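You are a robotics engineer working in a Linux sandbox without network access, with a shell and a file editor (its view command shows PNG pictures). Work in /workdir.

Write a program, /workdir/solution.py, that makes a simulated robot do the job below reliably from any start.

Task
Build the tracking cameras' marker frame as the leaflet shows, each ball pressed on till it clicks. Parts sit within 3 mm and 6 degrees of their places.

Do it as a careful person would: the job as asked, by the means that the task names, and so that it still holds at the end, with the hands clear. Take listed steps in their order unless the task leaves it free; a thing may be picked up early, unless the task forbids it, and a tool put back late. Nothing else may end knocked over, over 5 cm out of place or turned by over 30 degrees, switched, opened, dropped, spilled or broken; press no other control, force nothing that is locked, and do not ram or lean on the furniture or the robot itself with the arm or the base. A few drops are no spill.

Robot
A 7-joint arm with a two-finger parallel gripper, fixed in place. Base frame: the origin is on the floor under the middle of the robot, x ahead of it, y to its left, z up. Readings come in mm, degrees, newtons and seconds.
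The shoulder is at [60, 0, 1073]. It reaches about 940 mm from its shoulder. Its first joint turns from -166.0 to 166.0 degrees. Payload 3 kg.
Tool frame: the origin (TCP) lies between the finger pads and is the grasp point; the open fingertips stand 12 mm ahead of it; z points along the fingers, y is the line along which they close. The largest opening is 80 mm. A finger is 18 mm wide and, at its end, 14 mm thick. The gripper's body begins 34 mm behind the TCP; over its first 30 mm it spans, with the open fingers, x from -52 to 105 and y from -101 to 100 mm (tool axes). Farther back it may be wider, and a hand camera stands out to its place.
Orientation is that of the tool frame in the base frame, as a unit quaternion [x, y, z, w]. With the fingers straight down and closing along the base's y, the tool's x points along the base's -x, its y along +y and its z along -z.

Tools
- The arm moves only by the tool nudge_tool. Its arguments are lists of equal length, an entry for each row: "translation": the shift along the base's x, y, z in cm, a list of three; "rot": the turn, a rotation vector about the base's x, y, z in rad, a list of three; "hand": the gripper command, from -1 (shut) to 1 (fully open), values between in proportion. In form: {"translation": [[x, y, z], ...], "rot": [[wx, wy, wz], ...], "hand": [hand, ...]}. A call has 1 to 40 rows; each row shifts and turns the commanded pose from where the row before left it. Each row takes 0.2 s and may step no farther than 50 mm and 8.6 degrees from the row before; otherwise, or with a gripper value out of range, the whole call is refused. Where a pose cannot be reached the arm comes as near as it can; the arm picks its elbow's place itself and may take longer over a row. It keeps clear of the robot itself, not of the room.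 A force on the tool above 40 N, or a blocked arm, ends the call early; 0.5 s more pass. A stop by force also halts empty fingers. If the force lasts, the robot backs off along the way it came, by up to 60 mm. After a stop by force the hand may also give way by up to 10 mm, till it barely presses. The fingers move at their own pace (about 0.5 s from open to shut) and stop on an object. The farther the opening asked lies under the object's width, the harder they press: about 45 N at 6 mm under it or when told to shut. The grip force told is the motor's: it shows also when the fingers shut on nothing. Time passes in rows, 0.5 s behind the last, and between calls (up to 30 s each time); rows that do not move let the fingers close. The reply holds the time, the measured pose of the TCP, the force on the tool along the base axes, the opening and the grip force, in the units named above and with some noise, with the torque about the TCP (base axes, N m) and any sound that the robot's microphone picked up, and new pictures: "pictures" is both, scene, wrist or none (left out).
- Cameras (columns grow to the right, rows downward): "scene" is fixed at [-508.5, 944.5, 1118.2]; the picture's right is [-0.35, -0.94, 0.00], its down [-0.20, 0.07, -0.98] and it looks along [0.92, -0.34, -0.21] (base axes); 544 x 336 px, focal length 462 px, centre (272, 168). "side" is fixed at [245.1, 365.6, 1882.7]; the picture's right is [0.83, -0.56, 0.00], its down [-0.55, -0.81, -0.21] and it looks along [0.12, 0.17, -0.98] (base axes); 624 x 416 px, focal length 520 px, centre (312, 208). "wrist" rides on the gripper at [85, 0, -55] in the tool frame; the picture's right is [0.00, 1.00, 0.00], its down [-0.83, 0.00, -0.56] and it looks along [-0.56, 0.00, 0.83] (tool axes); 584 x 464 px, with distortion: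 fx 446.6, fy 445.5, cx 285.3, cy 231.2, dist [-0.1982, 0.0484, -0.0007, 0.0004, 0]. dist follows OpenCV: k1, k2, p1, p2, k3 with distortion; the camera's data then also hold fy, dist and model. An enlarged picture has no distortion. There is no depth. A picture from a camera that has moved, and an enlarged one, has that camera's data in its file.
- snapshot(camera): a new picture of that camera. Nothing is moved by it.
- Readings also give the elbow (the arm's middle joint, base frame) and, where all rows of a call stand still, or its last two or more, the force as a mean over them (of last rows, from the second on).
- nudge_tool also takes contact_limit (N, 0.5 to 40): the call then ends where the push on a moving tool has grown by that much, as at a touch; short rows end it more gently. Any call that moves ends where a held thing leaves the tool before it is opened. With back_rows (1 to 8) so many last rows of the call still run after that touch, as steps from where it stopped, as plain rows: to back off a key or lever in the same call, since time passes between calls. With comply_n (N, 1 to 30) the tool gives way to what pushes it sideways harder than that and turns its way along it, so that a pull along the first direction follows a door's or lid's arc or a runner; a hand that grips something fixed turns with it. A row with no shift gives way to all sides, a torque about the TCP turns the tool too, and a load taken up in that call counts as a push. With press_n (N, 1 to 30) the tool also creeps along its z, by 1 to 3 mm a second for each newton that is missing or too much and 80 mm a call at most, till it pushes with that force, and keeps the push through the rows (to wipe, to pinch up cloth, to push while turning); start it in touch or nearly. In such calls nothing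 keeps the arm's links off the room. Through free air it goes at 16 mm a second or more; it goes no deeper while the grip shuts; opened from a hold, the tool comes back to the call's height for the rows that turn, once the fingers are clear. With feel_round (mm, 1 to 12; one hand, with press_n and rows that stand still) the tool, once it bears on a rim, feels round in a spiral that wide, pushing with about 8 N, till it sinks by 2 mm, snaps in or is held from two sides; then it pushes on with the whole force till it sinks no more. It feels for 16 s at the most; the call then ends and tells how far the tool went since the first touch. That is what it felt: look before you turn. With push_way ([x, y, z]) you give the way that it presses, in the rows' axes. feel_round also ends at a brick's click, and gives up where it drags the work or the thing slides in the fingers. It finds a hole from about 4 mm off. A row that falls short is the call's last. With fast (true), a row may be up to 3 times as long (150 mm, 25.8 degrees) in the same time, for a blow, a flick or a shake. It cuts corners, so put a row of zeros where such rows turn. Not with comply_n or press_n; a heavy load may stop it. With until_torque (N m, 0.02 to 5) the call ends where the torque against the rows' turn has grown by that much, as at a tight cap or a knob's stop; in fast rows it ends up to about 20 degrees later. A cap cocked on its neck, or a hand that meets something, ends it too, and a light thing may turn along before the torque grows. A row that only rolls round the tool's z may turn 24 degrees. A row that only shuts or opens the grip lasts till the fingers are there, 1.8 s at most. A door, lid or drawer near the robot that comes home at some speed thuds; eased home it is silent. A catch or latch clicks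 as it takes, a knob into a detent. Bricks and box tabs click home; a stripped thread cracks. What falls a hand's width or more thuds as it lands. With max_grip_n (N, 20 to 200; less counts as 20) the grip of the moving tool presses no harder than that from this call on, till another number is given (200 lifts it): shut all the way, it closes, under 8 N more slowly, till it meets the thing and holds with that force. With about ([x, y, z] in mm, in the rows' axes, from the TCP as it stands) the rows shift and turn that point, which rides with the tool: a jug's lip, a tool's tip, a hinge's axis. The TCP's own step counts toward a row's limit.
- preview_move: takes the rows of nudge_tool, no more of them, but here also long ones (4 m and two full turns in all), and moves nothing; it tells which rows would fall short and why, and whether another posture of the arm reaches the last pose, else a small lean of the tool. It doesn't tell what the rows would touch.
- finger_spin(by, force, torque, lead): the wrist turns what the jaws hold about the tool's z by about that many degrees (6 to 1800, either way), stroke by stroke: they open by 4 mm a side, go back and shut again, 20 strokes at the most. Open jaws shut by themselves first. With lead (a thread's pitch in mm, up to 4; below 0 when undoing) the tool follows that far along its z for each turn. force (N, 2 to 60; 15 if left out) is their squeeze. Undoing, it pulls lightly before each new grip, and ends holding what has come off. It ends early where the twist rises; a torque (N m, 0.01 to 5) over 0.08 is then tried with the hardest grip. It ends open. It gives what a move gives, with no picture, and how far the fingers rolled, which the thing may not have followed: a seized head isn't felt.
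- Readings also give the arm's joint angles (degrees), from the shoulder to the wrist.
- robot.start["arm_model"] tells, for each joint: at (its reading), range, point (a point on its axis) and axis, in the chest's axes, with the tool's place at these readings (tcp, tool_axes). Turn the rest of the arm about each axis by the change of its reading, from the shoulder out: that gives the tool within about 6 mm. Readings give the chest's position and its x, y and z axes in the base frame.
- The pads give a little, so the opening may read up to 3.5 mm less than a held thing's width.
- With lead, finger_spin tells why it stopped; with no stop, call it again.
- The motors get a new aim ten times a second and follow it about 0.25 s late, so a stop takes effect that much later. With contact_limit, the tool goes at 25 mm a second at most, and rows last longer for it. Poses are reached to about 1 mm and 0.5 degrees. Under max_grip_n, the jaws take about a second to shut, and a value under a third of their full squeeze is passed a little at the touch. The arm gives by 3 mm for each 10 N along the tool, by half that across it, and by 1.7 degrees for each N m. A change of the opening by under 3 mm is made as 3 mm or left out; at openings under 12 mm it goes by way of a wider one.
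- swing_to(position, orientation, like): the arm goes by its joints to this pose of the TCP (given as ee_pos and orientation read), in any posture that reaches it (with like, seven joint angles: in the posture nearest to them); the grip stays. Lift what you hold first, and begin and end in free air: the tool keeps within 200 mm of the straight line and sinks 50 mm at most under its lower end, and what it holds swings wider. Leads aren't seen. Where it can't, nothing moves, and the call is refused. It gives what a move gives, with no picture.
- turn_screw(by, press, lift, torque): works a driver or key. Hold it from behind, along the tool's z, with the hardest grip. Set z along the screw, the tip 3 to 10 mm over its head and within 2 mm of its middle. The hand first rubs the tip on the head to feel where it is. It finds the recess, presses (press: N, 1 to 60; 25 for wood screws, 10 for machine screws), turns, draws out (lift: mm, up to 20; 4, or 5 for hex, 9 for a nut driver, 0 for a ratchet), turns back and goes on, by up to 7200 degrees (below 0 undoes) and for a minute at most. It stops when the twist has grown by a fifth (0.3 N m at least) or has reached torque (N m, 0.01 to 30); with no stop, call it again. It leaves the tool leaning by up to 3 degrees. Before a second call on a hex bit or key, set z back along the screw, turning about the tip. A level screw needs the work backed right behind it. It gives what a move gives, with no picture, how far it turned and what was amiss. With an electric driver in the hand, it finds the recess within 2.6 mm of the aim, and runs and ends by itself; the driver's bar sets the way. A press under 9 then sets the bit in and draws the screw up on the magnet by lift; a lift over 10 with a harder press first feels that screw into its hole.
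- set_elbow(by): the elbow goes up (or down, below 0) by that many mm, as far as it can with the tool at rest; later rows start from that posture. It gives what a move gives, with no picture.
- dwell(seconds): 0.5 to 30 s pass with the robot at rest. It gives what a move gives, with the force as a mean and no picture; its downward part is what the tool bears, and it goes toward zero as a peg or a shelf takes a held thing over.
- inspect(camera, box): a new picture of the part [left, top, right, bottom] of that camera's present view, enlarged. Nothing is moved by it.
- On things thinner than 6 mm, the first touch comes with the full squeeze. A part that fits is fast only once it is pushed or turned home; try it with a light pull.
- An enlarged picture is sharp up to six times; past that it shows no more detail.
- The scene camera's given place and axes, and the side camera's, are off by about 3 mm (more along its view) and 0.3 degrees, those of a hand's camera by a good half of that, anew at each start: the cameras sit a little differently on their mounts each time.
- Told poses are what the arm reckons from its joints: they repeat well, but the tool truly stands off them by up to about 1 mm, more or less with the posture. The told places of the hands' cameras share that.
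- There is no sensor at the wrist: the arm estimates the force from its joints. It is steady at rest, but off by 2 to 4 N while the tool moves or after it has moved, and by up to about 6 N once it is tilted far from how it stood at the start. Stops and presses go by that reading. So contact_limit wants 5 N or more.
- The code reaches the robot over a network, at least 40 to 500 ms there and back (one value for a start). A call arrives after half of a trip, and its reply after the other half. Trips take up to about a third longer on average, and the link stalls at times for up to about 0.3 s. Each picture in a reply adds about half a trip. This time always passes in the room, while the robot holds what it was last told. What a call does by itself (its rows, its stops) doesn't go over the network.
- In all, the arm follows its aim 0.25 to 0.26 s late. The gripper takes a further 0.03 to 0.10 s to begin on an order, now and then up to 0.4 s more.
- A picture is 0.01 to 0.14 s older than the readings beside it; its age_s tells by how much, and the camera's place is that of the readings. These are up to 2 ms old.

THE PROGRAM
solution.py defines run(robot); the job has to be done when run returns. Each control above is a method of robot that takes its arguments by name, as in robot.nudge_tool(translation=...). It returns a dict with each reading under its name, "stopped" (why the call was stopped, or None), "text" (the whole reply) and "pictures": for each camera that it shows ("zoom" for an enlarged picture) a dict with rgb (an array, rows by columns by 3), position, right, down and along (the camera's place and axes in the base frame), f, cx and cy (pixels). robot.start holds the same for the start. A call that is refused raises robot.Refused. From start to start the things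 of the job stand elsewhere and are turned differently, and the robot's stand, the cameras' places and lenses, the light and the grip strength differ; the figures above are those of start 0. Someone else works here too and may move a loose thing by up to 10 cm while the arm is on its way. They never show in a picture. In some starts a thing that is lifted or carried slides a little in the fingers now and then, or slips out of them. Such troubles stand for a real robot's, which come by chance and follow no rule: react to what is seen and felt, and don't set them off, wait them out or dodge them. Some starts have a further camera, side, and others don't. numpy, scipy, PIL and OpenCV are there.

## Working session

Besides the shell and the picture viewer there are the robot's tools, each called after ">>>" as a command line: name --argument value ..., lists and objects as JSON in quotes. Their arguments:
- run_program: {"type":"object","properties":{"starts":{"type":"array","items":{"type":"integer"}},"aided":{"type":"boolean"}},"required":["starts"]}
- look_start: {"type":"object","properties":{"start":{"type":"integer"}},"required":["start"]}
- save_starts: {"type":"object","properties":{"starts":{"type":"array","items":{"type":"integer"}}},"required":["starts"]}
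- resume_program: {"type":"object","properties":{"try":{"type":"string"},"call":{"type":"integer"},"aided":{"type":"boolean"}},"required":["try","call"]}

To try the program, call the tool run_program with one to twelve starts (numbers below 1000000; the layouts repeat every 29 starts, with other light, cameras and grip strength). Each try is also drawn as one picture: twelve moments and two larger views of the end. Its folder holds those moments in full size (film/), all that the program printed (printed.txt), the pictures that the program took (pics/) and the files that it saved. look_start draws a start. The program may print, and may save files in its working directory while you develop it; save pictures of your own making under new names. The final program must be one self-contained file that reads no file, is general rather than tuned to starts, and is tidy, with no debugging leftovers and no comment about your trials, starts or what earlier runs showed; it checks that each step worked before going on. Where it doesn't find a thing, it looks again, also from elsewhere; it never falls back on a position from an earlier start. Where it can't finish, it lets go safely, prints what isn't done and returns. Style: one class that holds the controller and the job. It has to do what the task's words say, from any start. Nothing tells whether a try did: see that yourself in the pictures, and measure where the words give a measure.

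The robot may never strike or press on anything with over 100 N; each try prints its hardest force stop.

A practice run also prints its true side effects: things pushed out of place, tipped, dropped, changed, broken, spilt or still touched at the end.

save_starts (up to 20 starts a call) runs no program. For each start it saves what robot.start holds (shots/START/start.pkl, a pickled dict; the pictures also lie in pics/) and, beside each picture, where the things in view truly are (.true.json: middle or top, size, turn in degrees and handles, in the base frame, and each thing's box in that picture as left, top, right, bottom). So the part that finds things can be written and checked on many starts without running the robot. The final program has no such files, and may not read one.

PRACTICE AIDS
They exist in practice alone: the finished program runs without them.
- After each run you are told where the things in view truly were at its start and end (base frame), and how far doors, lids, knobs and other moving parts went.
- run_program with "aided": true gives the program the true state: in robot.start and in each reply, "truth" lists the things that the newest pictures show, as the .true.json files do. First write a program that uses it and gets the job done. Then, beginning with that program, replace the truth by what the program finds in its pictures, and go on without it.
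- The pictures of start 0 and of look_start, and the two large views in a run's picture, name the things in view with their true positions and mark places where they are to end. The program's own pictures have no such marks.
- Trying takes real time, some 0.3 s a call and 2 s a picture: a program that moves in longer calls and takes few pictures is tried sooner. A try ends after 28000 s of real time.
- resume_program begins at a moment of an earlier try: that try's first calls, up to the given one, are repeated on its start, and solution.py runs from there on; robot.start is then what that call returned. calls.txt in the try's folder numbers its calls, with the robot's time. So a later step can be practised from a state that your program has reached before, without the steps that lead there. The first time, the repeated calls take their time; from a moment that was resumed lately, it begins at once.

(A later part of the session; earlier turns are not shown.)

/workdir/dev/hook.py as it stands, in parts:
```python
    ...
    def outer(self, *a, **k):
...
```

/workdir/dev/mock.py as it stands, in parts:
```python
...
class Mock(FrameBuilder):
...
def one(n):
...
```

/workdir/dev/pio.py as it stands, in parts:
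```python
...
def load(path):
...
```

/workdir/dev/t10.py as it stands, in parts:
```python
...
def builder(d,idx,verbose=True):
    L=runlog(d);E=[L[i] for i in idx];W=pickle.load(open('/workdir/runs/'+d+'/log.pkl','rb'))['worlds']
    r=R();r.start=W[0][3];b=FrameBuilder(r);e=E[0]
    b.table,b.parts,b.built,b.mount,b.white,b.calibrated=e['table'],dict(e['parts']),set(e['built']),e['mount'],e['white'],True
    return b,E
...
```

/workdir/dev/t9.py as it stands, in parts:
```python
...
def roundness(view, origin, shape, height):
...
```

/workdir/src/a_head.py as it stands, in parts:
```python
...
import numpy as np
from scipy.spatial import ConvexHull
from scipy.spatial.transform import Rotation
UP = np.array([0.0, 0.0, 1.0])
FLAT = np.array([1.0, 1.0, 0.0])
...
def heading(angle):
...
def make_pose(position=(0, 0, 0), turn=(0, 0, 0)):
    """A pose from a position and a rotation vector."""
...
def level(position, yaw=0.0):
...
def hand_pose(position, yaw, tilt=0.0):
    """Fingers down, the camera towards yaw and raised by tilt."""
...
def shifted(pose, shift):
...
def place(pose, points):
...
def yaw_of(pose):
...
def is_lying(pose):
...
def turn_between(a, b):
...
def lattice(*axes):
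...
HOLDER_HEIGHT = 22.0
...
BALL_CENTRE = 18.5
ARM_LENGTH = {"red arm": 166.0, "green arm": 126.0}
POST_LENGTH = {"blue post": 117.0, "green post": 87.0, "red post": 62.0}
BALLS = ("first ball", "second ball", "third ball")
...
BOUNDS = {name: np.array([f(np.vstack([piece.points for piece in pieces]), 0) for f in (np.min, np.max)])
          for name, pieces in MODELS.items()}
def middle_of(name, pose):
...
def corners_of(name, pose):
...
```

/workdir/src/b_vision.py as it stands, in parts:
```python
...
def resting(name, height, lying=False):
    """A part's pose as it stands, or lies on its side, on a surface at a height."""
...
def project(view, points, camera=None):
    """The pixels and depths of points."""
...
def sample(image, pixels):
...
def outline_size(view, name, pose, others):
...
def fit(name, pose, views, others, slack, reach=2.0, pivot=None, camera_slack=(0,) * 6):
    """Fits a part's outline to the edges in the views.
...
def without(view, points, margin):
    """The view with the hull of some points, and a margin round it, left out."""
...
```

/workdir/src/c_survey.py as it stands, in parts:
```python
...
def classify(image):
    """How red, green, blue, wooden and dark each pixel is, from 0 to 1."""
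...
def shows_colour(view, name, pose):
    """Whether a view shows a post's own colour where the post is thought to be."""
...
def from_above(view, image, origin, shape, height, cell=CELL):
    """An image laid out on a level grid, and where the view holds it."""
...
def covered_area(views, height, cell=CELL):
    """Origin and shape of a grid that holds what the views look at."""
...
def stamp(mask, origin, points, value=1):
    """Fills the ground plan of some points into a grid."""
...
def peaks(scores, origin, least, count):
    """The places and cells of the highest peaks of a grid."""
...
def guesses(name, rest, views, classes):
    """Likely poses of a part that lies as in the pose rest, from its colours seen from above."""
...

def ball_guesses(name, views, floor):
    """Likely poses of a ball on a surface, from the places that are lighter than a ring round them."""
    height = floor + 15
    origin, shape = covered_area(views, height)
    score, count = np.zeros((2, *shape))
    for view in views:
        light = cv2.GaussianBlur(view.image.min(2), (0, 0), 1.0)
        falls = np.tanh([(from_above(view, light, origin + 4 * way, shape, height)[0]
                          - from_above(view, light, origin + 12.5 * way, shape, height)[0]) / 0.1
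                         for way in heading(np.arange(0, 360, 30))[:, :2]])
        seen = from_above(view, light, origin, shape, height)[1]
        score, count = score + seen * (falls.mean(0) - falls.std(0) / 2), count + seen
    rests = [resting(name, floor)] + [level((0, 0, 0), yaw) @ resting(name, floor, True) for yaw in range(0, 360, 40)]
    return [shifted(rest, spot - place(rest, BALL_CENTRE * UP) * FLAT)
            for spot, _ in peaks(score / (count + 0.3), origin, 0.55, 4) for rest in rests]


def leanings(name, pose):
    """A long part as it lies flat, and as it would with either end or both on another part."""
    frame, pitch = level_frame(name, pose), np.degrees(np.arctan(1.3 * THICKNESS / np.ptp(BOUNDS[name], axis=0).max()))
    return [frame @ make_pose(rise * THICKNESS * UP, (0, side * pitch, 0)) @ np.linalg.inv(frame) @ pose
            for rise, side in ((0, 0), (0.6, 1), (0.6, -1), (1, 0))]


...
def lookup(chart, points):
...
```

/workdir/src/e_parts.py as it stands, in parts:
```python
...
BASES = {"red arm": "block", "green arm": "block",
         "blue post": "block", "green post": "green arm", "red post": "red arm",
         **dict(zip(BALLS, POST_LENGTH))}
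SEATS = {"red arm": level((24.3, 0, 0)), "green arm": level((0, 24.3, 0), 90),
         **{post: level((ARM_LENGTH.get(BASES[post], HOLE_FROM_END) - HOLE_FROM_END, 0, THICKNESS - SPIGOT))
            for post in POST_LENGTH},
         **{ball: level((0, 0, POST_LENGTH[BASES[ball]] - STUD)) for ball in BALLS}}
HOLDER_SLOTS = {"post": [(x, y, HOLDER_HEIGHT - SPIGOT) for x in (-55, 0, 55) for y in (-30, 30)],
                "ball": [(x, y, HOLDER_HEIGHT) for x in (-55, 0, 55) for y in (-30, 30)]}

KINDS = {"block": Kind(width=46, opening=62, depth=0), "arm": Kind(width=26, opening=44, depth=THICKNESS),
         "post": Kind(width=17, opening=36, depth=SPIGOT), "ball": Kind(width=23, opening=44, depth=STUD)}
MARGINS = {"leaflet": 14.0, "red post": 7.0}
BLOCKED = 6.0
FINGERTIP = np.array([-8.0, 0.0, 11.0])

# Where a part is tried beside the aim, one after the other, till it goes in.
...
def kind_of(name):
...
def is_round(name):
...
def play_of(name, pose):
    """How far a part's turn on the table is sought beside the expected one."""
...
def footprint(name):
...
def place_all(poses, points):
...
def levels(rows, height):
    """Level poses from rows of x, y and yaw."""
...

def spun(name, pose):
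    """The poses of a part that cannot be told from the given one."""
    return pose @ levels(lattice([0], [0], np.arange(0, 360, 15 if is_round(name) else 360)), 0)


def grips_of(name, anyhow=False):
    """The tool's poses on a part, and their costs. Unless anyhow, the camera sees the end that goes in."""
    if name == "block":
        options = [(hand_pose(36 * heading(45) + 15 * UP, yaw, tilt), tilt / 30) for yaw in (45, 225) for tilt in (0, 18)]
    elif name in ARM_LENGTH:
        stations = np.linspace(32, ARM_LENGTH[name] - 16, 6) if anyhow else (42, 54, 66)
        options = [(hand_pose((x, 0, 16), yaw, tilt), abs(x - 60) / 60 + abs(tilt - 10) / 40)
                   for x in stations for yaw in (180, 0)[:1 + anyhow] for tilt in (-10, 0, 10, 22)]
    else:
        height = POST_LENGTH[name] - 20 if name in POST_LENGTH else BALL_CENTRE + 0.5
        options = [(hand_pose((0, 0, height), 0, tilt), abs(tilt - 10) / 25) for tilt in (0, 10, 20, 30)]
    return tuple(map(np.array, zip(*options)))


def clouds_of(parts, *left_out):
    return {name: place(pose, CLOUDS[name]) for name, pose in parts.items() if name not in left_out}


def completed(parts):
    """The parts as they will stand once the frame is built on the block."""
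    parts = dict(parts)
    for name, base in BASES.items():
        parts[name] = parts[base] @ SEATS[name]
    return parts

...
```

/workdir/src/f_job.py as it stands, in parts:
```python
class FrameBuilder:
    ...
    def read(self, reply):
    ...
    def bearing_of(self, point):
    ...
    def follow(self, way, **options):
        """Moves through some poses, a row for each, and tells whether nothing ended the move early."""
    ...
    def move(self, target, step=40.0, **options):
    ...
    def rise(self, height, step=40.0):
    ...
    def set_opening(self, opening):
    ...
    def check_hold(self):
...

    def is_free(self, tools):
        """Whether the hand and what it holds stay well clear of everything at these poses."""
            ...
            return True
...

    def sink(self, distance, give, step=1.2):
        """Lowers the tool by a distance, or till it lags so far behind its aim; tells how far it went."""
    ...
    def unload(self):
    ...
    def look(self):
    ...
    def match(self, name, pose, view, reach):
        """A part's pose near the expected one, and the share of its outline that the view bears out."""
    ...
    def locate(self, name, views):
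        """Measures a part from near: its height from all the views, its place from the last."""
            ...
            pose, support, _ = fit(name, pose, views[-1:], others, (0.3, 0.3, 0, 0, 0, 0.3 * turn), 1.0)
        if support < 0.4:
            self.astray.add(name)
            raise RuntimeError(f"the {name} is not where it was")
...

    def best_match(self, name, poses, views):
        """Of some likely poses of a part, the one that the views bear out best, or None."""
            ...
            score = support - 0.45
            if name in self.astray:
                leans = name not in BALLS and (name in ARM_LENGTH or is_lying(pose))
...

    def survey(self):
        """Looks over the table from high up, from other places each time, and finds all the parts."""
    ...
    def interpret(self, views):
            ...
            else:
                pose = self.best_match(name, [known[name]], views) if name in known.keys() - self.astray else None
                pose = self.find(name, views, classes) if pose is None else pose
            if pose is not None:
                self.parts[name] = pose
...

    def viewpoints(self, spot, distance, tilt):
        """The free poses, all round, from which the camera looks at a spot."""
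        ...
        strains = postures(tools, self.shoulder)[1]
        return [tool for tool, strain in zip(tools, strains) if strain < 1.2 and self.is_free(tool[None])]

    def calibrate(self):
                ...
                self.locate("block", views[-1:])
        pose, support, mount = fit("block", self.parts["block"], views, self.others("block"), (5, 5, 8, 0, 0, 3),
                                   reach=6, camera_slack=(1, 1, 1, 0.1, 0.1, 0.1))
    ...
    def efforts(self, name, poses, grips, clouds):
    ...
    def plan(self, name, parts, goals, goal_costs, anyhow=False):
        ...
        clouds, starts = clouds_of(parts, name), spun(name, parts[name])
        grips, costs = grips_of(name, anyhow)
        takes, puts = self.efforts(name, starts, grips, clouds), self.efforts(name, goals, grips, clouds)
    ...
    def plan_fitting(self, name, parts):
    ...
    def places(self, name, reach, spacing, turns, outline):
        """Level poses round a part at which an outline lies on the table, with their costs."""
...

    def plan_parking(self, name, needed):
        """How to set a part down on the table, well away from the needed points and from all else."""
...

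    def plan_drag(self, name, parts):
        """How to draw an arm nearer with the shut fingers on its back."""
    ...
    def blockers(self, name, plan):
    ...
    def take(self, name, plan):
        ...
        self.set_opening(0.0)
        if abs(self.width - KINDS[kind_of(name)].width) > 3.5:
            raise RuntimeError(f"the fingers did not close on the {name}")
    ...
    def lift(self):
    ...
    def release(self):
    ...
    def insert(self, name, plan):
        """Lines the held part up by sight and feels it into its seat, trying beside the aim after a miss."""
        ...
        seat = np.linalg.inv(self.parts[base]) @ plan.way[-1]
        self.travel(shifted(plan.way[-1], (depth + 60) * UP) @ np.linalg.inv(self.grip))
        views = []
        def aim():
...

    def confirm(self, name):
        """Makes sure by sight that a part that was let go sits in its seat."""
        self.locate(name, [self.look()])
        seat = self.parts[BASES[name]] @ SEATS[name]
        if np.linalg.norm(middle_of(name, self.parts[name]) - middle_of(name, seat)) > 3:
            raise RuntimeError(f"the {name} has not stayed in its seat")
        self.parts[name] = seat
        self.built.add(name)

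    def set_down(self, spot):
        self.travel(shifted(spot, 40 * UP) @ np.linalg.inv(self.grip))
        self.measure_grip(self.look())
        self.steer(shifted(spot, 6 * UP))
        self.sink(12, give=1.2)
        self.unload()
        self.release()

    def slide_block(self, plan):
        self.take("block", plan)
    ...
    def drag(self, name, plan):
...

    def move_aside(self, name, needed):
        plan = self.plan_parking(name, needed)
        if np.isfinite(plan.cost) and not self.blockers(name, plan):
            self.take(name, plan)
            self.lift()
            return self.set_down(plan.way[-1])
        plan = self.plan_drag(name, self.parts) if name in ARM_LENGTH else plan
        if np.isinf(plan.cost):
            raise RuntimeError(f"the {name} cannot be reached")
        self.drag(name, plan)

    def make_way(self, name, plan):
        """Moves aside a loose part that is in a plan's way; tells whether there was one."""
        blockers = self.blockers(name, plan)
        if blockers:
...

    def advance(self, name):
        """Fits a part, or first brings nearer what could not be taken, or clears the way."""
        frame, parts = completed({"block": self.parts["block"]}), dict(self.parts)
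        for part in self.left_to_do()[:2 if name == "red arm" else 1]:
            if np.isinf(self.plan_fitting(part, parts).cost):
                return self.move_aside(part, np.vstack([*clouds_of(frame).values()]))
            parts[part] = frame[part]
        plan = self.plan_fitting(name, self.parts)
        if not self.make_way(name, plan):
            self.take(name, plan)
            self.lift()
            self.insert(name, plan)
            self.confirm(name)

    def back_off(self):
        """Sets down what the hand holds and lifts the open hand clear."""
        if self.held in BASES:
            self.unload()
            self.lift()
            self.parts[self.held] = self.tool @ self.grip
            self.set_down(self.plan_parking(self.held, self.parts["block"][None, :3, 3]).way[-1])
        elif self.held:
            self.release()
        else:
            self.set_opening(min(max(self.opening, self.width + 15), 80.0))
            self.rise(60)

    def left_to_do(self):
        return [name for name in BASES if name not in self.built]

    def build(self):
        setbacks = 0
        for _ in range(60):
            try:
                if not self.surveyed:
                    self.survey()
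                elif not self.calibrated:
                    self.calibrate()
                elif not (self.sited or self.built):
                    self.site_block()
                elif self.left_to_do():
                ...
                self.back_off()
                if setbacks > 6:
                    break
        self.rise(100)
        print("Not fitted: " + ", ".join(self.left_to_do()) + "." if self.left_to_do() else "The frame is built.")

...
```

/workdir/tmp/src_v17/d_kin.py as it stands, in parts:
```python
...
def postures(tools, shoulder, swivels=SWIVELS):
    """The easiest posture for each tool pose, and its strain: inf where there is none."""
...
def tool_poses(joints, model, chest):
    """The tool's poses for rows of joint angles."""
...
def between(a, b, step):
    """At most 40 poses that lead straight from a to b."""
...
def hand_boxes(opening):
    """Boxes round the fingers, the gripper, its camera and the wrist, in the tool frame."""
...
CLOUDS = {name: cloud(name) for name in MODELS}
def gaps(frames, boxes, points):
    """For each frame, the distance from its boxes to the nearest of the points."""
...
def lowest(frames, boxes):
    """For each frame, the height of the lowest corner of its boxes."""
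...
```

```bash
cd /workdir && python - <<'E'
def sub(f,a,b,n=1):
    s=open(f).read(); assert s.count(a)==1,(f,a,s.count(a)); open(f,'w').write(s.replace(a,b))
def cut(f,a,b,new):
    s=open(f).read(); i=s.index(a); j=s.index(b,i); open(f,'w').write(s[:i]+new+s[j:])
A,B,C,D,E_,F=['src/'+x for x in ('a_head.py','b_vision.py','c_survey.py','d_kin.py','e_parts.py','f_job.py')]
cut(C,"def ball_guesses(","def leanings(",'''def roundness(views, origin, shape, height):
    """How much lighter each cell of a level grid is than a ring of a ball's size round it."""
    score, count = np.zeros((2, *shape))
    for view in views:
        light = cv2.GaussianBlur(view.image.min(2), (0, 0), 1.0)
        falls = np.tanh([(from_above(view, light, origin + 4 * way, shape, height)[0]
                          - from_above(view, light, origin + 12.5 * way, shape, height)[0]) / 0.1
                         for way in heading(np.arange(0, 360, 30))[:, :2]])
        seen = from_above(view, light, origin, shape, height)[1]
        score, count = score + seen * (falls.mean(0) - falls.std(0) / 2), count + seen
    return score / (count + 0.2)


def find_ball(name, views, table, others):
    """A ball that lies anywhere on the table or on a flat part, as it would stand there, or None."""
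    for other in filter(is_round, others):
        views = [without(view, corners_of(other, others[other]), 1) for view in views]
    origin, shape = covered_area(views, table)
    raised = np.zeros(shape, np.uint8)
    for other in {"holder", "block", *ARM_LENGTH} & others.keys():
        stamp(raised, origin, corners_of(other, others[other]))
    score = np.where(raised, *(roundness(views, origin, shape, table + 15 + rise) for rise in (HOLDER_HEIGHT, 0)))
    for spot, cell in peaks(score, origin, 0.62, 1):
        return make_pose(spot + (table + HOLDER_HEIGHT * raised[cell]) * UP)
    return None


def attitude_of_ball(name, standing, view, others):
    """A ball's pose: on its side where a view from above shows its dark collar beside it."""
    lying = levels(lattice(*standing[:2, 3:], np.arange(0, 360, 5)), standing[2, 3]) @ resting(name, 0, True)
    lying[:, :2, 3] -= BALL_CENTRE * lying[:, :2, 2] + lying[:, :2, 3] - standing[:2, 3]
    spots = place_all(lying, lattice([0], (-6, -3, 0, 3, 6), (1.5, 3.5)))
    colours = sample(view.image, project(view, spots)[0])
    dark = np.clip((0.65 - colours.max(2)) * 4, 0, 1) * (colours.min(2) > 0.6 * colours.max(2))
    for other in {"block"} & others.keys():
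        dark *= (np.abs(place(np.linalg.inv(others[other]), spots)[..., :2]) > BOUNDS[other][1, :2] + 1).any(2)
    darkness = gaussian_filter1d(dark.mean(1), 2, mode="wrap")
    return lying[np.argmax(darkness)] if darkness.max() > 0.5 else standing


''')
sub(A,"from scipy.spatial import ConvexHull","from scipy.ndimage import gaussian_filter1d\nfrom scipy.spatial import ConvexHull")
sub(C,"    lying[:, :2, 3] -= BALL_CENTRE * lying[:, :2, 2] + lying[:, :2, 3] - standing[:2, 3]\n","    lying[:, :2, 3] = standing[:2, 3] - BALL_CENTRE * lying[:, :2, 2]\n")

# --- parts
sub(E_,'''KINDS = {''','''HOLDER_SPOTS = [(x, y, HOLDER_HEIGHT) for x, y in ((-66, 0), (66, 0), *lattice((-27, 27), (-40, 40)))]

KINDS = {''')
sub(E_,'''for y in (-30, 30)]}

HOLDER_SPOTS''','''for y in (-30, 30)]}
HOLDER_SPOTS''')
sub(E_,"BLOCKED = 6.0\n","BLOCKED = 6.0\nCLEARANCE = 26.0\n")
cut(E_,"def spun(","def clouds_of(",'''def spun(name, pose):
    """The poses of a part that cannot be told from the given one."""
    return pose @ levels(lattice([0], [0], np.arange(0, 360, 360 if play_of(name, pose) else 15)), 0)


def grips_of(name, lying=False, anyhow=False):
    """The tool's poses on a part, and their costs. Unless anyhow, they suit fitting it or standing it up."""
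    if name == "block":
        options = [(hand_pose(36 * heading(45) + 15 * UP, yaw, tilt), tilt / 30) for yaw in (45, 225) for tilt in (0, 18)]
    elif name in ARM_LENGTH:
        stations = np.linspace(32, ARM_LENGTH[name] - 16, 6) if anyhow else (42, 54, 66)
        options = [(hand_pose((x, 0, 16), yaw, tilt), abs(x - 60) / 60 + abs(tilt - 10) / 40)
                   for x in stations for yaw in (180, 0)[:1 + anyhow] for tilt in (-10, 0, 10, 22)]
    elif lying:
        rest, top = resting(name, 0, True), BOUNDS[name][1, 2]
        stations = [BALL_CENTRE] if name in BALLS else np.linspace(top - 16, 24 if anyhow else top * 0.65, 4)
        asides = (-5, 0, 5) if name in BALLS and anyhow else [0]
        yaws = range(0, 360, 20 if name in BALLS else 180) if anyhow else [0]
        options = [(np.linalg.inv(rest) @ hand_pose(place(rest, z * UP) * FLAT + aside * heading(yaw) + 16.5 * UP, yaw, tilt),
                    (stations[0] - z) / 150 + abs(aside) / 8 + abs(np.sin(np.radians(yaw))) + abs(tilt + 15 - 25 * anyhow) / 30)
                   for z in stations for aside in asides for yaw in yaws
                   for tilt in ((-5, 10, 30) if anyhow else (-21, -17, -12, -5, 2))]
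    else:
        height = POST_LENGTH[name] - 20 if name in POST_LENGTH else BALL_CENTRE + 0.5
        options = [(hand_pose((0, 0, height), 0, tilt), abs(tilt - 10) / 25) for tilt in (0, 10, 20, 30)]
    return tuple(map(np.array, zip(*options)))


''')

# --- job
cut(F,"    def is_free(","    def sink(",'''    def bodies(self, tools):
        """The frames and boxes of the hand and of what it holds."""
        hand = [(tools, hand_boxes(self.width))]
        return hand + [(tools @ self.grip, BOUNDS[self.held][None])] if self.held else hand

    def are_free(self, tools):
        """At which of these poses the hand and what it holds stay well clear of everything."""
        free = np.ones(len(tools), bool)
        for body in self.bodies(tools) if self.table is not None else ():
            free &= lowest(*body) > self.table + CLEARANCE - 2
            for name, points in clouds_of(self.parts, self.held).items():
                free &= gaps(*body, points) > MARGINS.get(name, 3) + 8
        return free

    def joint_way(self, joints, count):
        return tool_poses(np.linspace(self.joints, joints, count), self.model, self.chest)

    def travel(self, target):
        """Swings to a pose by the lowest free way, rising before and sinking after as needed."""
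        for _ in range(12):
            ends = np.array([shifted(target, lift * UP) for lift in
                             np.arange(0, max(self.aim[2, 3] - target[2, 3], 0) + 70, 22)])
            for end, joints, strain in zip(ends, *postures(ends, self.shoulder)):
                if np.isfinite(strain) and self.are_free(self.joint_way(joints, 40)).all():
                    if not (self.swing(end, joints) and (end[2, 3] == target[2, 3] or self.move(target))):
                        raise RuntimeError("the hand was stopped on its way")
                    return
            if not self.rise(25):
                self.move(shifted(self.aim, -30 * heading(self.bearing_of(self.aim[:3, 3]))))
        raise RuntimeError("there is no free way for the hand")

    def swing(self, target, joints):
        """Goes by the joints, or along the same way in rows where that is refused; tells whether it arrived."""
        try:
            self.read(self.robot.swing_to(position=target[:3, 3].tolist(), like=joints.tolist(),
                                          orientation=Rotation.from_matrix(target[:3, :3]).as_quat().tolist()))
        except self.robot.Refused:
            return self.follow_corners([*self.joint_way(joints, 20)[1:-1], target], 40)
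        self.aim = self.tool if self.reply["stopped"] else target
        self.check_hold()
        return not self.reply["stopped"]

    def follow_corners(self, corners, step):
        way = [pose for a, b in zip([self.aim, *corners], corners) for pose in between(a, b, step)]
        return all(self.follow(way[k:k + 40]) for k in range(0, len(way), 40))

    def carry(self, target):
        """Takes the held part to a pose of the tool: gently, low, and round things rather than over them."""
        joints, strain = postures(target, self.shoulder)
        shift = (target - self.aim)[:3, 3]
        line = self.joint_way(joints[0], int(max(np.linalg.norm(shift) / 14, np.abs(joints - self.joints).max() / 7)) + 3)
        line[0], line[-1] = self.aim, target
        line[:, :3, 3] = np.linspace(self.aim[:3, 3], target[:3, 3], len(line))
        line[:, 2, 3] += self.table + CLEARANCE - np.min([lowest(*body) for body in self.bodies(line)], 0)
        bow = np.outer(np.sin(np.linspace(0, np.pi, len(line))), np.cross(UP, shift))
        cost, way = min((self.route(line, bow * bulge) for bulge in (0, -0.15, 0.15, -0.3, 0.3, -0.5, 0.5)),
                        key=lambda route: route[0])
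        for end, pose in ((0, self.aim), (-1, target)):
            way[end, 2, 3] = max(way[end, 2, 3], pose[2, 3])
        if np.isfinite(cost + strain[0]):
            self.follow_corners(way, 18)
        self.travel(target)

    def route(self, line, detour):
        """The cost and the poses of a way beside a line, raised where something stands in it."""
        way, rises, blocked = line.copy(), np.zeros(len(line)), np.ones(len(line), bool)
        way[:, :3, 3] += detour
        while blocked.any() and rises.max() < 220:
            blocked[blocked] = ~self.are_free(way[blocked])
            rises[blocked] += 12
            way[blocked, 2, 3] += 12
        way[:, 2, 3] += maximum_filter1d(rises, 3) - rises
        room = lookup(self.ground, (way @ self.grip)[:, :3, 3])
        steps = np.linalg.norm(np.gradient(way[:, :2, 3], axis=0), axis=1)
        cost = steps @ (1 + rises / 20 + 3 * np.maximum(1 - room / 90, 0) ** 2)
        return cost if not blocked.any() and np.isfinite(postures(way, self.shoulder)[1]).all() else np.inf, way

''')
sub(A,"import gaussian_filter1d","import gaussian_filter1d, maximum_filter1d")
sub(F,"strain < 1.2 and self.is_free(tool[None])]","strain < 1.2 and self.are_free(tool[None])[0]]")
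cut(F,"    def best_match(","    def survey(",'''    def best_match(self, name, poses, views, fallen=False):
        """Of some likely poses of a part, the one that the views bear out best, or None."""
        best, best_score, others = None, 0.0, self.others(name)
        for pose in poses:
            sizes = [outline_size(view, name, pose, others) for view in views]
            pose, support = self.match(name, pose, views[np.argmax(sizes)], 9)
            if max(sizes) < 8 or name in POST_LENGTH and not shows_colour(views[np.argmax(sizes)], name, pose):
                continue
            score = support - 0.45
            if fallen:
                turn = play_of(name, pose)
                pose, support, _ = fit(name, pose, views, others, (2, 2, 1 + turn, 0, 2 * turn, turn), 3)
                score = (support - 0.45) * sum(outline_size(view, name, pose, others) for view in views)
            middle = middle_of(name, pose)[None]
            if score > best_score and all(gaps(other[None], BOUNDS[n][None], middle)[0] for n, other in others.items()):
                best, best_score = pose, score
        return best

    def usual_poses(self, name, views, classes):
        poses = [] if name in BALLS else guesses(name, resting(name, self.table), views, classes)
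        if is_round(name) and "holder" in self.parts:
            poses += [self.parts["holder"] @ make_pose(slot) for slot in HOLDER_SLOTS[kind_of(name)]]
        return poses

    def find_fallen(self, name, views, classes):
        """Looks for a part in all the ways that it may have come to rest."""
        seats = [self.parts[base] @ SEATS[name] for base in {BASES[name]} & self.parts.keys()]
        if name in BALLS:
            pose = find_ball(name, views, self.table, self.others(name))
            return self.best_match(name, seats, views) if pose is None else pose
        poses = self.usual_poses(name, views, classes)
        if name in POST_LENGTH:
            seats += poses + guesses(name, resting(name, self.table + HOLDER_HEIGHT), views, classes)
            poses = guesses(name, resting(name, self.table, True), views, classes)
        return self.best_match(name, seats + [lean for flat in poses for lean in leanings(name, flat)], views, True)

    def find(self, name, known, views, classes):
        pose = self.best_match(name, [known[name]], views) if name in known else None
        if pose is None and (name not in self.astray or name not in BASES or name in BALLS):
            pose = self.best_match(name, self.usual_poses(name, views, classes), views)
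        if pose is None and name in BASES:
            self.astray.add(name)
            pose = self.find_fallen(name, views, classes)
        return pose

    def examine(self, name):
        """Looks closely, from above and from two sides, at how a part lies that has gone astray."""
        self.set_opening(80.0)
        views = self.look_round(middle_of(name, self.parts[name]), 200, (10, 10, 33))
        pose = self.find_fallen(name, views, [classify(view.image) for view in views]) if len(views) > 1 else None
        if pose is None:
            del self.parts[name]
            raise RuntimeError(f"the {name} cannot be made out")
        if name in BALLS:
            pose = attitude_of_ball(name, self.match(name, pose, views[-1], 12)[0], views[-1], self.others(name))
        self.parts[name] = pose
        self.astray.discard(name)

''')
sub(F,'''                pose = self.best_match(name, [known[name]], views) if name in known.keys() - self.astray else None
                pose = self.find(name, views, classes) if pose is None else pose
''','''                pose = self.find(name, known, views, classes)
''')
cut(F,"    def viewpoints(","        pose, support, mount = fit(\"block\"",'''    def look_round(self, spot, distance, tilts):
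        """Views of a spot, one for each tilt of the hand, from sides as far apart as can be reached."""
        views, seen = [], []
        for tilt in tilts:
            tools = np.array([hand_pose((0, 0, 0), yaw, tilt) for yaw in range(0, 360, 15)])
            tools[:, :3, 3] = spot - (tools @ self.lens @ [0, 0, distance, 1])[:, :3]
            tools = tools[(postures(tools, self.shoulder)[1] < 1.2) & self.are_free(tools)]
            if len(tools):
                seen.append(max(tools, key=lambda tool: sum(np.linalg.norm(turn_between(tool, other)) ** 0.5
                                                            for other in seen)))
                self.travel(seen[-1])
                views.append(self.look())
        return views

    def calibrate(self):
        """Finds the camera's true place on the hand, and the table's height, from views round the block."""
        views = self.look_round(middle_of("block", self.parts["block"]), 250, (30, 0) * 3)
        self.locate("block", views[-1:])
''')
sub(F,'''        if support < 0.4:
            self.astray''','''        if support < 0.4 or abs((pose - self.parts[name])[2, 3]) > 3.5:
            self.astray''')
sub(F,"grips, costs = grips_of(name, anyhow)","grips, costs = grips_of(name, is_lying(parts[name]), anyhow)")
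cut(F,"    def plan_parking(","    def plan_drag(",'''    def plan_parking(self, name, needed, lying=False):
        """How to set a part down, standing or lying, well away from the needed points and from all else."""
        rest, clouds = resting(name, 0, lying), clouds_of(self.parts, name)
        corners, righting = corners_of(name, rest), is_lying(self.parts[name]) and not lying
        spots, costs = self.places(name, 240, 20, np.arange(-180, 180, 20) if play_of(name, rest) else [0],
                                   place(rest, CLOUDS[name]) if lying else footprint(name))
        padded = np.array([corners.min(0), corners.max(0)]) + np.outer((-1, 1), FLAT) * (25 if is_round(name) else 12)
        costs += self.crowding(spots[:, None], padded[None], {**clouds, "needed": needed})
        best = np.argsort(costs)[:120:2]
        spots, costs = spots[best] @ rest, costs[best]
        if righting:
            tops = np.array([self.parts["holder"] @ make_pose(spot) for spot in HOLDER_SPOTS])
            crowding = self.crowding(tops[:, None], BOUNDS[name][None], clouds_of(self.parts, name, "holder"))
            spots, costs = np.concatenate([spots, tops]), np.concatenate([costs, crowding + (name not in BALLS)])
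        costs += self.efforts(name, spots, grips_of(name, lying)[0], clouds).min(1).clip(0, BLOCKED)
        best = np.argsort(costs)[:len(costs) if righting else 8]
        goals = np.array([spun(name, spot) for spot in spots[best]])
        return self.plan(name, self.parts, goals.reshape(-1, 4, 4), np.repeat(costs[best], goals.shape[1]), not righting)

''')
sub(F,'''        if abs(self.width - KINDS[kind_of(name)].width) > 3.5:''','''        if not -3.5 < self.width - KINDS[kind_of(name)].width < (9 if is_lying(self.parts[name]) else 3.5):''')
sub(F,"self.travel(shifted(plan.way[-1], (depth + 60) * UP) @ np.linalg.inv(self.grip))","self.carry(shifted(plan.way[-1], (depth + 55) * UP) @ np.linalg.inv(self.grip))")
sub(F,"self.travel(shifted(spot, 40 * UP) @ np.linalg.inv(self.grip))","self.carry(shifted(spot, 30 * UP) @ np.linalg.inv(self.grip))")
cut(F,"    def move_aside(","    def make_way(",'''    def move_aside(self, name, needed):
        """Parks a part out of the way: standing if that can be done, else as it lies. Failing that, drags it."""
        for lying in (False, True)[:1 + is_lying(self.parts[name])]:
            plan = self.plan_parking(name, needed, lying)
            if np.isfinite(plan.cost) and not self.blockers(name, plan):
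                self.take(name, plan)
                self.lift()
                return self.set_down(plan.way[-1])
        plan = self.plan_drag(name, self.parts) if name in ARM_LENGTH else plan
        if np.isinf(plan.cost) or name not in ARM_LENGTH:
            raise RuntimeError(f"the {name} cannot be reached")
        self.drag(name, plan)

''')
cut(F,"    def advance(","    def left_to_do(",'''    def advance(self, name):
        """Fits a part, or first stands it up, or brings nearer what could not be taken, or clears the way."""
        frame, parts = completed({"block": self.parts["block"]}), dict(self.parts)
        if name in self.astray or is_lying(parts[name]):
            self.examine(name)
            parts[name] = self.parts[name]
            if name not in BALLS and self.is_seated(name):
                return self.confirm(name)
        for part in self.left_to_do()[:2 if name == "red arm" else 1]:
            if is_lying(parts[part]) or np.isinf(self.plan_fitting(part, parts).cost):
                return self.move_aside(part, np.vstack([*clouds_of(frame).values()]))
            parts[part] = frame[part]
        plan = self.plan_fitting(name, self.parts)
        if not self.make_way(name, plan):
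            self.take(name, plan)
            self.lift()
            self.insert(name, plan)
            self.confirm(name)

    def back_off(self):
        """Sets down what the hand holds and lifts the open hand clear."""
        if self.held in BASES:
            self.astray.add(self.held)
            try:
                self.unload()
                self.lift()
                self.parts[self.held] = self.tool @ self.grip
                around = place(self.parts["block"], lattice(range(-100, 201, 20), range(-100, 201, 20), [10]))
                plan = self.plan_parking(self.held, around, is_lying(self.parts[self.held]))
                self.set_down(plan.way[-1])
            except RuntimeError as trouble:
                print(f"Setback: {trouble}.")
        if self.held in BASES:
            self.sink(250, give=2.5, step=2)
            self.unload()
        if self.held:
            self.release()
        elif self.tool[2, 3] < self.shoulder[2] - 50:
            self.set_opening(min(max(self.opening, self.width + 15), 80.0))
            self.rise(60)

''')
sub(F,'''        seat = self.parts[BASES[name]] @ SEATS[name]
        if np.linalg.norm(middle_of(name, self.parts[name]) - middle_of(name, seat)) > 3:
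            raise RuntimeError(f"the {name} has not stayed in its seat")
        self.parts[name] = seat
''','''        if not self.is_seated(name):
            self.astray.add(name)
            raise RuntimeError(f"the {name} has not stayed in its seat")
        self.parts[name] = self.parts[BASES[name]] @ SEATS[name]
''')
sub(F,'''    def confirm(self''','''    def is_seated(self, name):
        seat = self.parts[BASES[name]] @ SEATS[name]
        return np.linalg.norm(middle_of(name, self.parts[name]) - middle_of(name, seat)) < 3

    def confirm(self''')
sub(F,"range(60):","range(80):");sub(F,"setbacks > 6","setbacks > 11")
sub(F,"        self.rise(100)\n","        if self.tool[2, 3] < self.shoulder[2]:\n            self.rise(80)\n")
E
cat dev/mock.py
```

```text
from off import *
import traceback
WS=pickle.load(open('/workdir/tmp/worlds.pkl','rb'))
class Robot:
    class Refused(Exception): pass
class Mock(FrameBuilder):
    def __init__(s,n,seed=None):
        r=Robot();r.start=pickle.load(open(f'/workdir/shots/{n}/start.pkl','rb'));super().__init__(r)
        table,parts,g=WS[n][:3];s.table=774.;s.ground=Chart(*g);s.log=[];s.world0=None
        s.parts={k:shifted(p,(774-table)*UP) for k,p in parts.items()}
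        if BALLS[0] not in s.parts:
            H=s.parts['holder']
            if place(np.linalg.inv(H),s.parts['blue post'][:3,3])[1]<0: H=H@level((0,0,0),180)
            for b,x in zip(BALLS,(-55,0,55)): s.parts[b]=H@make_pose((x,-30,22))
        s.calibrated=s.surveyed=True;s.world0=dict(s.parts);s.top=0
    def survey(s): s.surveyed=True;s.sited=False;s.set_opening(80.)
    def follow(s,way,**k):
        for p in way:
            sw=np.arange(-70,71,2.);q,sp=joint_angles(p[None],s.shoulder,sw)
            ok=(sp[0]>0)&(q[0]>JOINT_LOW-[60,5,12,22,12,40,10]).all(1)&(q[0]<JOINT_HIGH+[60,5,12,8,12,12,10]).all(1)
            d=np.where(ok,np.abs(q[0]-s.joints).sum(1),np.inf)
            if d.min()>200: s.log.append(f'SHORT{d.min():.0f}');s.aim=s.tool;return False
            s.joints=q[0][d.argmin()];s.tool=s.aim=p
        return True
    def swing(s,t,j): s.tool=s.aim=t;s.joints=j;s.top=max(s.top,(t@s.grip)[2,3]-774 if s.held else 0);return True
    def set_opening(s,o): s.opening=o;s.width=o or s.w
    def approach(s,n,p,o): s.w=KINDS[kind_of(n)].width*(o>0);s.log.append(f'{n[:7].replace(" ","")}:{p.cost:.1f}/t{np.degrees(np.arcsin(p.grip[2,0])):.0f}');return super().approach(n,p,o)
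    def look(s):
        if s.held: s.parts[s.held]=s.tool@s.grip
    def locate(s,*a): pass
    def measure_grip(s,v): pass
    def trim(s,g): s.steer(g)
    def sink(s,d,give,step=0): s.rise(-d);return d
    def press_home(s,goal): s.rise(-s.height_over(goal));return True
    def set_down(s,spot): s.log.append('PARK');super().set_down(spot);s.parts={k:level((*p[:2,3],774),yaw_of(p)) if np.linalg.norm((p-spot)[:2,3])<1 else p for k,p in s.parts.items()}
    def drag(s,n,p): s.log.append('DRAG');super().drag(n,p)
    def back_off(s): s.held=None;s.rise(60)
def draw(m,n):
    c=m.world0['block'][:2,3];k=0.42;px=lambda P:np.round(((P[:,:2]-c)*[k,-k]+190)).astype('i4')
    X,Y=np.meshgrid(np.arange(380),np.arange(380));im=np.where((lookup(m.ground,np.dstack([(X-190)/k+c[0],(190-Y)/k+c[1]]))>0)[...,None],235,150).repeat(3,2).astype('u1')
    col=lambda n:{'red':(0,0,220),'green':(0,160,0),'blue':(220,0,0),'holder':(60,150,210),'block':(50,50,50)}.get(n.split()[0],(120,120,120))
    for W,fill in((m.world0,0),(m.parts,1)):
        for nm,p in W.items():
            h=cv2.convexHull(px(corners_of(nm,p)))
            cv2.fillConvexPoly(im,h,col(nm)) if fill and nm in('block',*BASES) else cv2.polylines(im,[h],True,col(nm),1)
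    cv2.circle(im,tuple(map(int,px(m.shoulder[None])[0])),int(800*k),(0,200,200),1);cv2.putText(im,str(n),(5,20),0,0.7,(255,0,255),2);return im
def one(n):
    m=Mock(n);t=time.time()
    import io,contextlib;o=io.StringIO()
    with contextlib.redirect_stdout(o):
        try: m.build()
        except Exception: print(traceback.format_exc())
    print(n,f'{time.time()-t:.0f}s top{m.top:.0f}',' '.join(m.log),o.getvalue().replace('\n',' '),flush=True);return draw(m,n)
if __name__=='__main__':
    from multiprocessing import Pool
    with Pool(2) as P: ims=P.map(one,[int(a) for a in sys.argv[1:]] or sorted(WS),1)
    mont(ims,'/workdir/tmp/a.png',5,0.8)
```

```bash
cd /workdir/dev && nproc && python - <<'E'
import pickle,glob,os
WS=pickle.load(open('/workdir/tmp/worlds.pkl','rb'))
for d in glob.glob('/workdir/runs/017_start*'):
    n=int(d.split('start')[-1])
    try: W=pickle.load(open(d+'/log.pkl','rb'))['worlds'];WS[n]=W[1]
    except Exception as x: print(n,x)
pickle.dump(WS,open('/workdir/tmp/worlds.pkl','wb'));print(sorted(WS),[n for n in WS if not os.path.exists(f'/workdir/shots/{n}/start.pkl')])
s=open('mock.py').read()
s=s.replace("    def locate(s,*a): pass","    def locate(s,*a): pass\n    def examine(s,n): s.astray.discard(n)")
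s=s.replace("super().set_down(spot);s.parts={k:level((*p[:2,3],774),yaw_of(p)) if np.linalg.norm((p-spot)[:2,3])<1 else p for k,p in s.parts.items()}","n=s.held;super().set_down(spot);s.parts[n]=spot")
s=s.replace("s.log.append('PARK')","s.log.append('PARK'+'lie'*bool(is_lying(spot))+'top'*bool(spot[2,3]>790 and not is_lying(spot)))")
s=s.replace("    def back_off(s)","""    fall=None
    def insert(s,n,p):
        if n==s.fall:
            s.fall=None;s.held=None;s.astray.add(n);cl=clouds_of(s.parts,n)
            for _ in range(200):
                t=s.rng.random();c=p.way[0][:3,3]*t+p.way[-1][:3,3]*(1-t)+s.rng.normal(size=3)*50
                P=level((*c[:2],774),s.rng.random()*360)@resting(n,0,True)
                if lookup(s.ground,corners_of(n,P)).min()>0 and min(gaps(P[None],BOUNDS[n][None],c)[0] for c in cl.values())>0: break
            s.parts[n]=P;s.log=[f'gap{min(gaps(P[None],BOUNDS[n][None],c)[0] for c in cl.values()):.0f}'];s.world0[n]=P;s.left_to_do=lambda:[n]*(n not in s.built);raise RuntimeError('fell '+n)
        super().insert(n,p)
    def back_off(s)""")
s=s.replace("    m=Mock(n);t=time.time()","    k,n=divmod(n,100);m=Mock(n);t=time.time();m.rng=np.random.default_rng(k*100+n)\n    if k: m.fall=list(BASES)[2+(k+n)%6]")
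open('mock.py','w').write(s)
E
timeout 560 python mock.py 2>&1 | cut -c1-260
```

```text
2
[0, 1, 2, 3, 4, 5, 6, 7, 9, 10, 12, 13, 14, 16, 19, 20, 21, 23, 26, 27, 28] []
1 20s top176 block:3.6/t0 redarm:0.1/t10 greena:0.3/t10 bluepo:0.1/t10 greenp:0.0/t10 redpos:0.1/t10 firstb:0.5/t10 second:0.5/t10 thirdb:0.7/t10 The frame is built. 
2 21s top176 block:4.5/t0 redarm:0.2/t10 greena:0.8/t10 bluepo:0.1/t10 greenp:0.0/t10 redpos:0.2/t10 firstb:0.5/t10 second:0.5/t10 thirdb:0.8/t10 The frame is built. 
0 40s top177 block:10.8/t0 DRAG greena:0.1/t20 redarm:0.8/t10 greena:0.2/t10 bluepo:0.1/t10 greenp:0.0/t10 redpos:0.1/t10 firstb:0.5/t10 second:0.5/t10 thirdb:0.8/t10 The frame is built. 
3 18s top176 block:5.3/t0 redarm:1.1/t22 greena:0.3/t10 bluepo:0.1/t10 greenp:0.0/t10 redpos:0.1/t10 firstb:0.5/t10 second:0.5/t10 thirdb:0.6/t10 The frame is built. 
4 35s top176 block:10.5/t0 DRAG greena:1.1/t35 redarm:0.3/t10 greena:2.3/t-10 bluepo:0.1/t10 greenp:0.0/t10 redpos:0.1/t10 firstb:0.5/t10 second:0.5/t10 thirdb:0.7/t10 The frame is built. 
5 22s top176 block:4.1/t0 redarm:0.2/t10 greena:0.1/t10 bluepo:0.1/t10 greenp:0.0/t10 redpos:0.1/t10 firstb:0.5/t10 second:0.5/t10 thirdb:0.6/t10 The frame is built. 
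7 25s top176 block:19.0/t18 redarm:1.8/t-10 PARK greena:6.5/t22 PARK redarm:0.1/t10 greena:1.3/t22 bluepo:0.1/t10 greenp:0.0/t10 redpos:0.2/t10 firstb:0.5/t10 second:0.5/t10 thirdb:0.7/t10 The frame is built. 
9 20s top176 block:5.7/t0 redarm:0.8/t10 greena:0.1/t10 bluepo:0.6/t20 greenp:0.4/t20 redpos:0.1/t10 firstb:0.7/t10 second:0.5/t10 thirdb:0.7/t10 The frame is built. 
6 61s top175 block:23.7/t0 redarm:9.0/t-10 PARK DRAG greena:3.7/t35 DRAG greena:14.4/t35 block:22.4/t0 DRAG greena:7.0/t20 block:30.6/t0 greena:2.0/t10 PARK redarm:1.2/t10 greena:2.0/t0 bluepo:0.1/t10 greenp:0.0/t10 redpos:1.6/t30 firstb:0.8/t10 second:0.5/t10
10 20s top175 block:3.8/t0 redarm:0.1/t10 greena:0.2/t10 bluepo:0.1/t10 greenp:0.0/t10 redpos:0.1/t10 firstb:0.6/t10 second:0.6/t10 thirdb:0.7/t10 The frame is built. 
12 19s top176 block:4.7/t0 redarm:0.3/t10 greena:0.5/t0 bluepo:0.1/t10 greenp:0.0/t10 redpos:0.1/t10 firstb:0.7/t10 second:0.5/t10 thirdb:0.7/t10 The frame is built. 
13 20s top176 block:4.9/t0 redarm:0.7/t22 greena:0.7/t10 bluepo:0.1/t10 greenp:0.0/t10 redpos:0.1/t10 firstb:0.5/t10 second:0.5/t10 thirdb:0.7/t10 The frame is built. 
14 40s top176 block:12.7/t0 DRAG greena:1.9/t35 redarm:0.7/t22 greena:3.5/t22 bluepo:0.1/t10 greenp:0.0/t10 redpos:0.1/t10 firstb:0.7/t10 second:0.5/t10 thirdb:0.7/t10 The frame is built. 
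16 34s top175 block:10.8/t0 DRAG greena:0.2/t35 redarm:0.4/t22 greena:0.6/t10 bluepo:0.1/t10 greenp:0.0/t10 redpos:0.9/t20 firstb:0.6/t10 second:0.5/t10 thirdb:0.7/t10 The frame is built. 
19 16s top176 block:8.6/t0 redarm:0.1/t10 greena:0.9/t10 bluepo:0.1/t10 greenp:0.0/t10 redpos:1.9/t30 firstb:0.5/t10 second:0.5/t10 thirdb:0.7/t10 The frame is built. 
21 37s top176 redpos:0.3/t10 PARK block:4.6/t0 redarm:0.3/t10 greena:0.3/t10 bluepo:0.1/t10 greenp:0.0/t10 redpos:0.1/t10 firstb:0.5/t10 second:0.5/t10 thirdb:0.7/t10 The frame is built. 
20 52s top176 redpos:0.2/t10 PARK block:10.0/t0 DRAG greena:0.3/t35 redarm:0.1/t10 greena:1.1/t0 bluepo:0.1/t10 greenp:0.0/t10 redpos:0.1/t10 firstb:0.7/t10 second:0.5/t10 thirdb:0.7/t10 The frame is built. 
23 22s top176 block:3.9/t0 redarm:0.1/t10 greena:0.4/t10 bluepo:0.1/t10 greenp:0.0/t10 redpos:0.1/t10 firstb:0.5/t10 second:0.5/t10 thirdb:0.7/t10 The frame is built. 
26 35s top176 block:10.9/t0 DRAG greena:0.1/t20 redarm:0.1/t10 greena:1.0/t10 bluepo:0.1/t10 greenp:0.0/t10 redpos:0.1/t10 firstb:0.5/t10 second:0.5/t10 thirdb:0.7/t10 The frame is built. 
27 21s top176 block:4.9/t0 redarm:0.4/t0 greena:0.2/t10 bluepo:0.1/t10 greenp:0.0/t10 redpos:0.1/t10 firstb:0.5/t10 second:0.5/t10 thirdb:0.7/t10 The frame is built. 
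28 35s top175 DRAG greena:0.4/t35 block:10.1/t0 greena:1.5/t10 PARK redarm:0.5/t0 greena:0.2/t10 bluepo:0.1/t10 greenp:0.0/t10 redpos:0.1/t10 firstb:0.5/t10 second:0.5/t10 thirdb:0.7/t10 The frame is built. 
```

```bash
cd /workdir && python - <<'E'
def sub(f,a,b,n=1):
    s=open(f).read(); assert s.count(a)==1,(f,a,s.count(a)); open(f,'w').write(s.replace(a,b))
F='src/f_job.py'
sub(F,"if name in self.astray or is_lying(parts[name]):","if name in self.astray:")
sub(F,'''drags it."""
''','''drags it."""
        if name in self.astray:
            self.examine(name)
''')
sub(F,'''        self.sink(12, give=1.2)
        self.unload()
''','''        self.sink(12, give=1.2)
        self.unload()
        if is_lying(spot):
            self.astray.add(self.held)
''')
E
cd dev; timeout 575 python mock.py 101 102 103 105 109 110 112 113 119 123 127 201 202 203 205 209 210 212 213 219 223 227 2>&1 | sed 's/Setback: //g; s/The frame is built./OK/' | cut -c1-200
```

```text
1 17s top75 gapinf redpos:2.1/t69 PARKtop redpos:0.1/t10 fell red post. OK 
3 19s top176 gap15 second:3.1/t-45 PARKlie second:1.0/t62 PARKtop second:0.5/t10 fell second ball. OK 
2 150s top75 gap40 firstb:1.4/t-27 PARKlie firstb:0.1/t89 PARKlie firstb:0.1/t89 PARKlie firstb:0.0/t89 PARKlie firstb:0.1/t89 PARKlie firstb:0.1/t89 PARKlie firstb:0.0/t89 PARKlie firstb:0.1/t89 PARK
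5 126s top75 gap5 SHORTinf SHORTinf SHORTinf SHORTinf SHORTinf fell blue post. the blue post cannot be reached. the blue post cannot be reached. the blue post cannot be reached. the blue post cannot b
9 21s top176 gap9 second:2.6/t-8 PARKlie second:7.3/t62 PARKtop second:1.1/t10 fell second ball. OK 
10 29s top175 gap40 thirdb:0.7/t89 PARKlie thirdb:0.0/t89 PARKlie thirdb:0.0/t89 PARKlie thirdb:0.0/t89 PARKlie thirdb:0.0/t89 PARKlie thirdb:1.7/t58 PARKtop thirdb:0.6/t10 fell third ball. OK 
13 20s top75 gap41 redpos:1.9/t69 PARKtop redpos:0.1/t10 fell red post. OK 
19 13s top75 gapinf redpos:2.8/t69 PARKtop redpos:0.1/t10 fell red post. OK 
12 81s top75 gap17 SHORTinf SHORTinf SHORTinf SHORTinf SHORTinf SHORTinf SHORTinf SHORTinf fell green post. the green post cannot be reached. the green post cannot be reached. the green post cannot be
27 20s top176 gap49 second:2.3/t-19 PARKlie second:1.0/t62 PARKtop second:0.5/t10 fell second ball. OK 
23 106s top75 gap26 SHORTinf SHORTinf SHORTinf SHORTinf SHORTinf SHORTinf SHORTinf SHORTinf SHORTinf fell blue post. the blue post cannot be reached. the blue post cannot be reached. the blue post can
2 18s top176 gap10 second:0.8/t-61 PARKlie second:1.0/t62 PARKtop second:0.5/t10 fell second ball. OK 
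3 17s top176 gap33 thirdb:1.1/t62 PARKtop thirdb:0.6/t10 fell third ball. OK 
1 108s top75 gap62 firstb:0.1/t89 PARKlie firstb:0.2/t89 PARKlie firstb:0.1/t89 PARKlie firstb:0.1/t89 PARKlie firstb:0.1/t89 PARKlie firstb:0.2/t89 PARKlie firstb:0.2/t89 PARKlie firstb:0.2/t89 PARKl
5 17s top75 gap9 greenp:1.0/t78 PARK greenp:0.0/t10 fell green post. OK 
9 19s top176 gap34 thirdb:2.1/t14 PARKlie thirdb:0.9/t62 PARKtop thirdb:0.6/t10 fell third ball. OK 
10 23s top74 gap4 bluepo:0.8/t78 PARK bluepo:0.1/t10 fell blue post. OK 
12 16s top75 gap39 redpos:3.6/t69 PARKtop redpos:1.0/t10 fell red post. OK 
19 14s top176 gapinf firstb:1.4/t62 PARKtop firstb:0.5/t10 fell first ball. OK 
23 19s top75 gap51 greenp:0.5/t78 PARK greenp:0.0/t10 fell green post. OK 
27 27s top176 gap6 SHORTinf SHORTinf SHORTinf SHORTinf fell third ball. the third ball cannot be reached. the third ball cannot be reached. the third ball cannot be reached. the third ball cannot be r
13 101s top75 gap8 firstb:2.8/t31 PARKlie firstb:0.1/t-69 PARKlie firstb:0.1/t-69 PARKlie firstb:0.1/t-69 PARKlie firstb:0.0/t-69 PARKlie firstb:0.0/t-69 PARKlie firstb:0.0/t-69 PARKlie firstb:0.0/t-6
```

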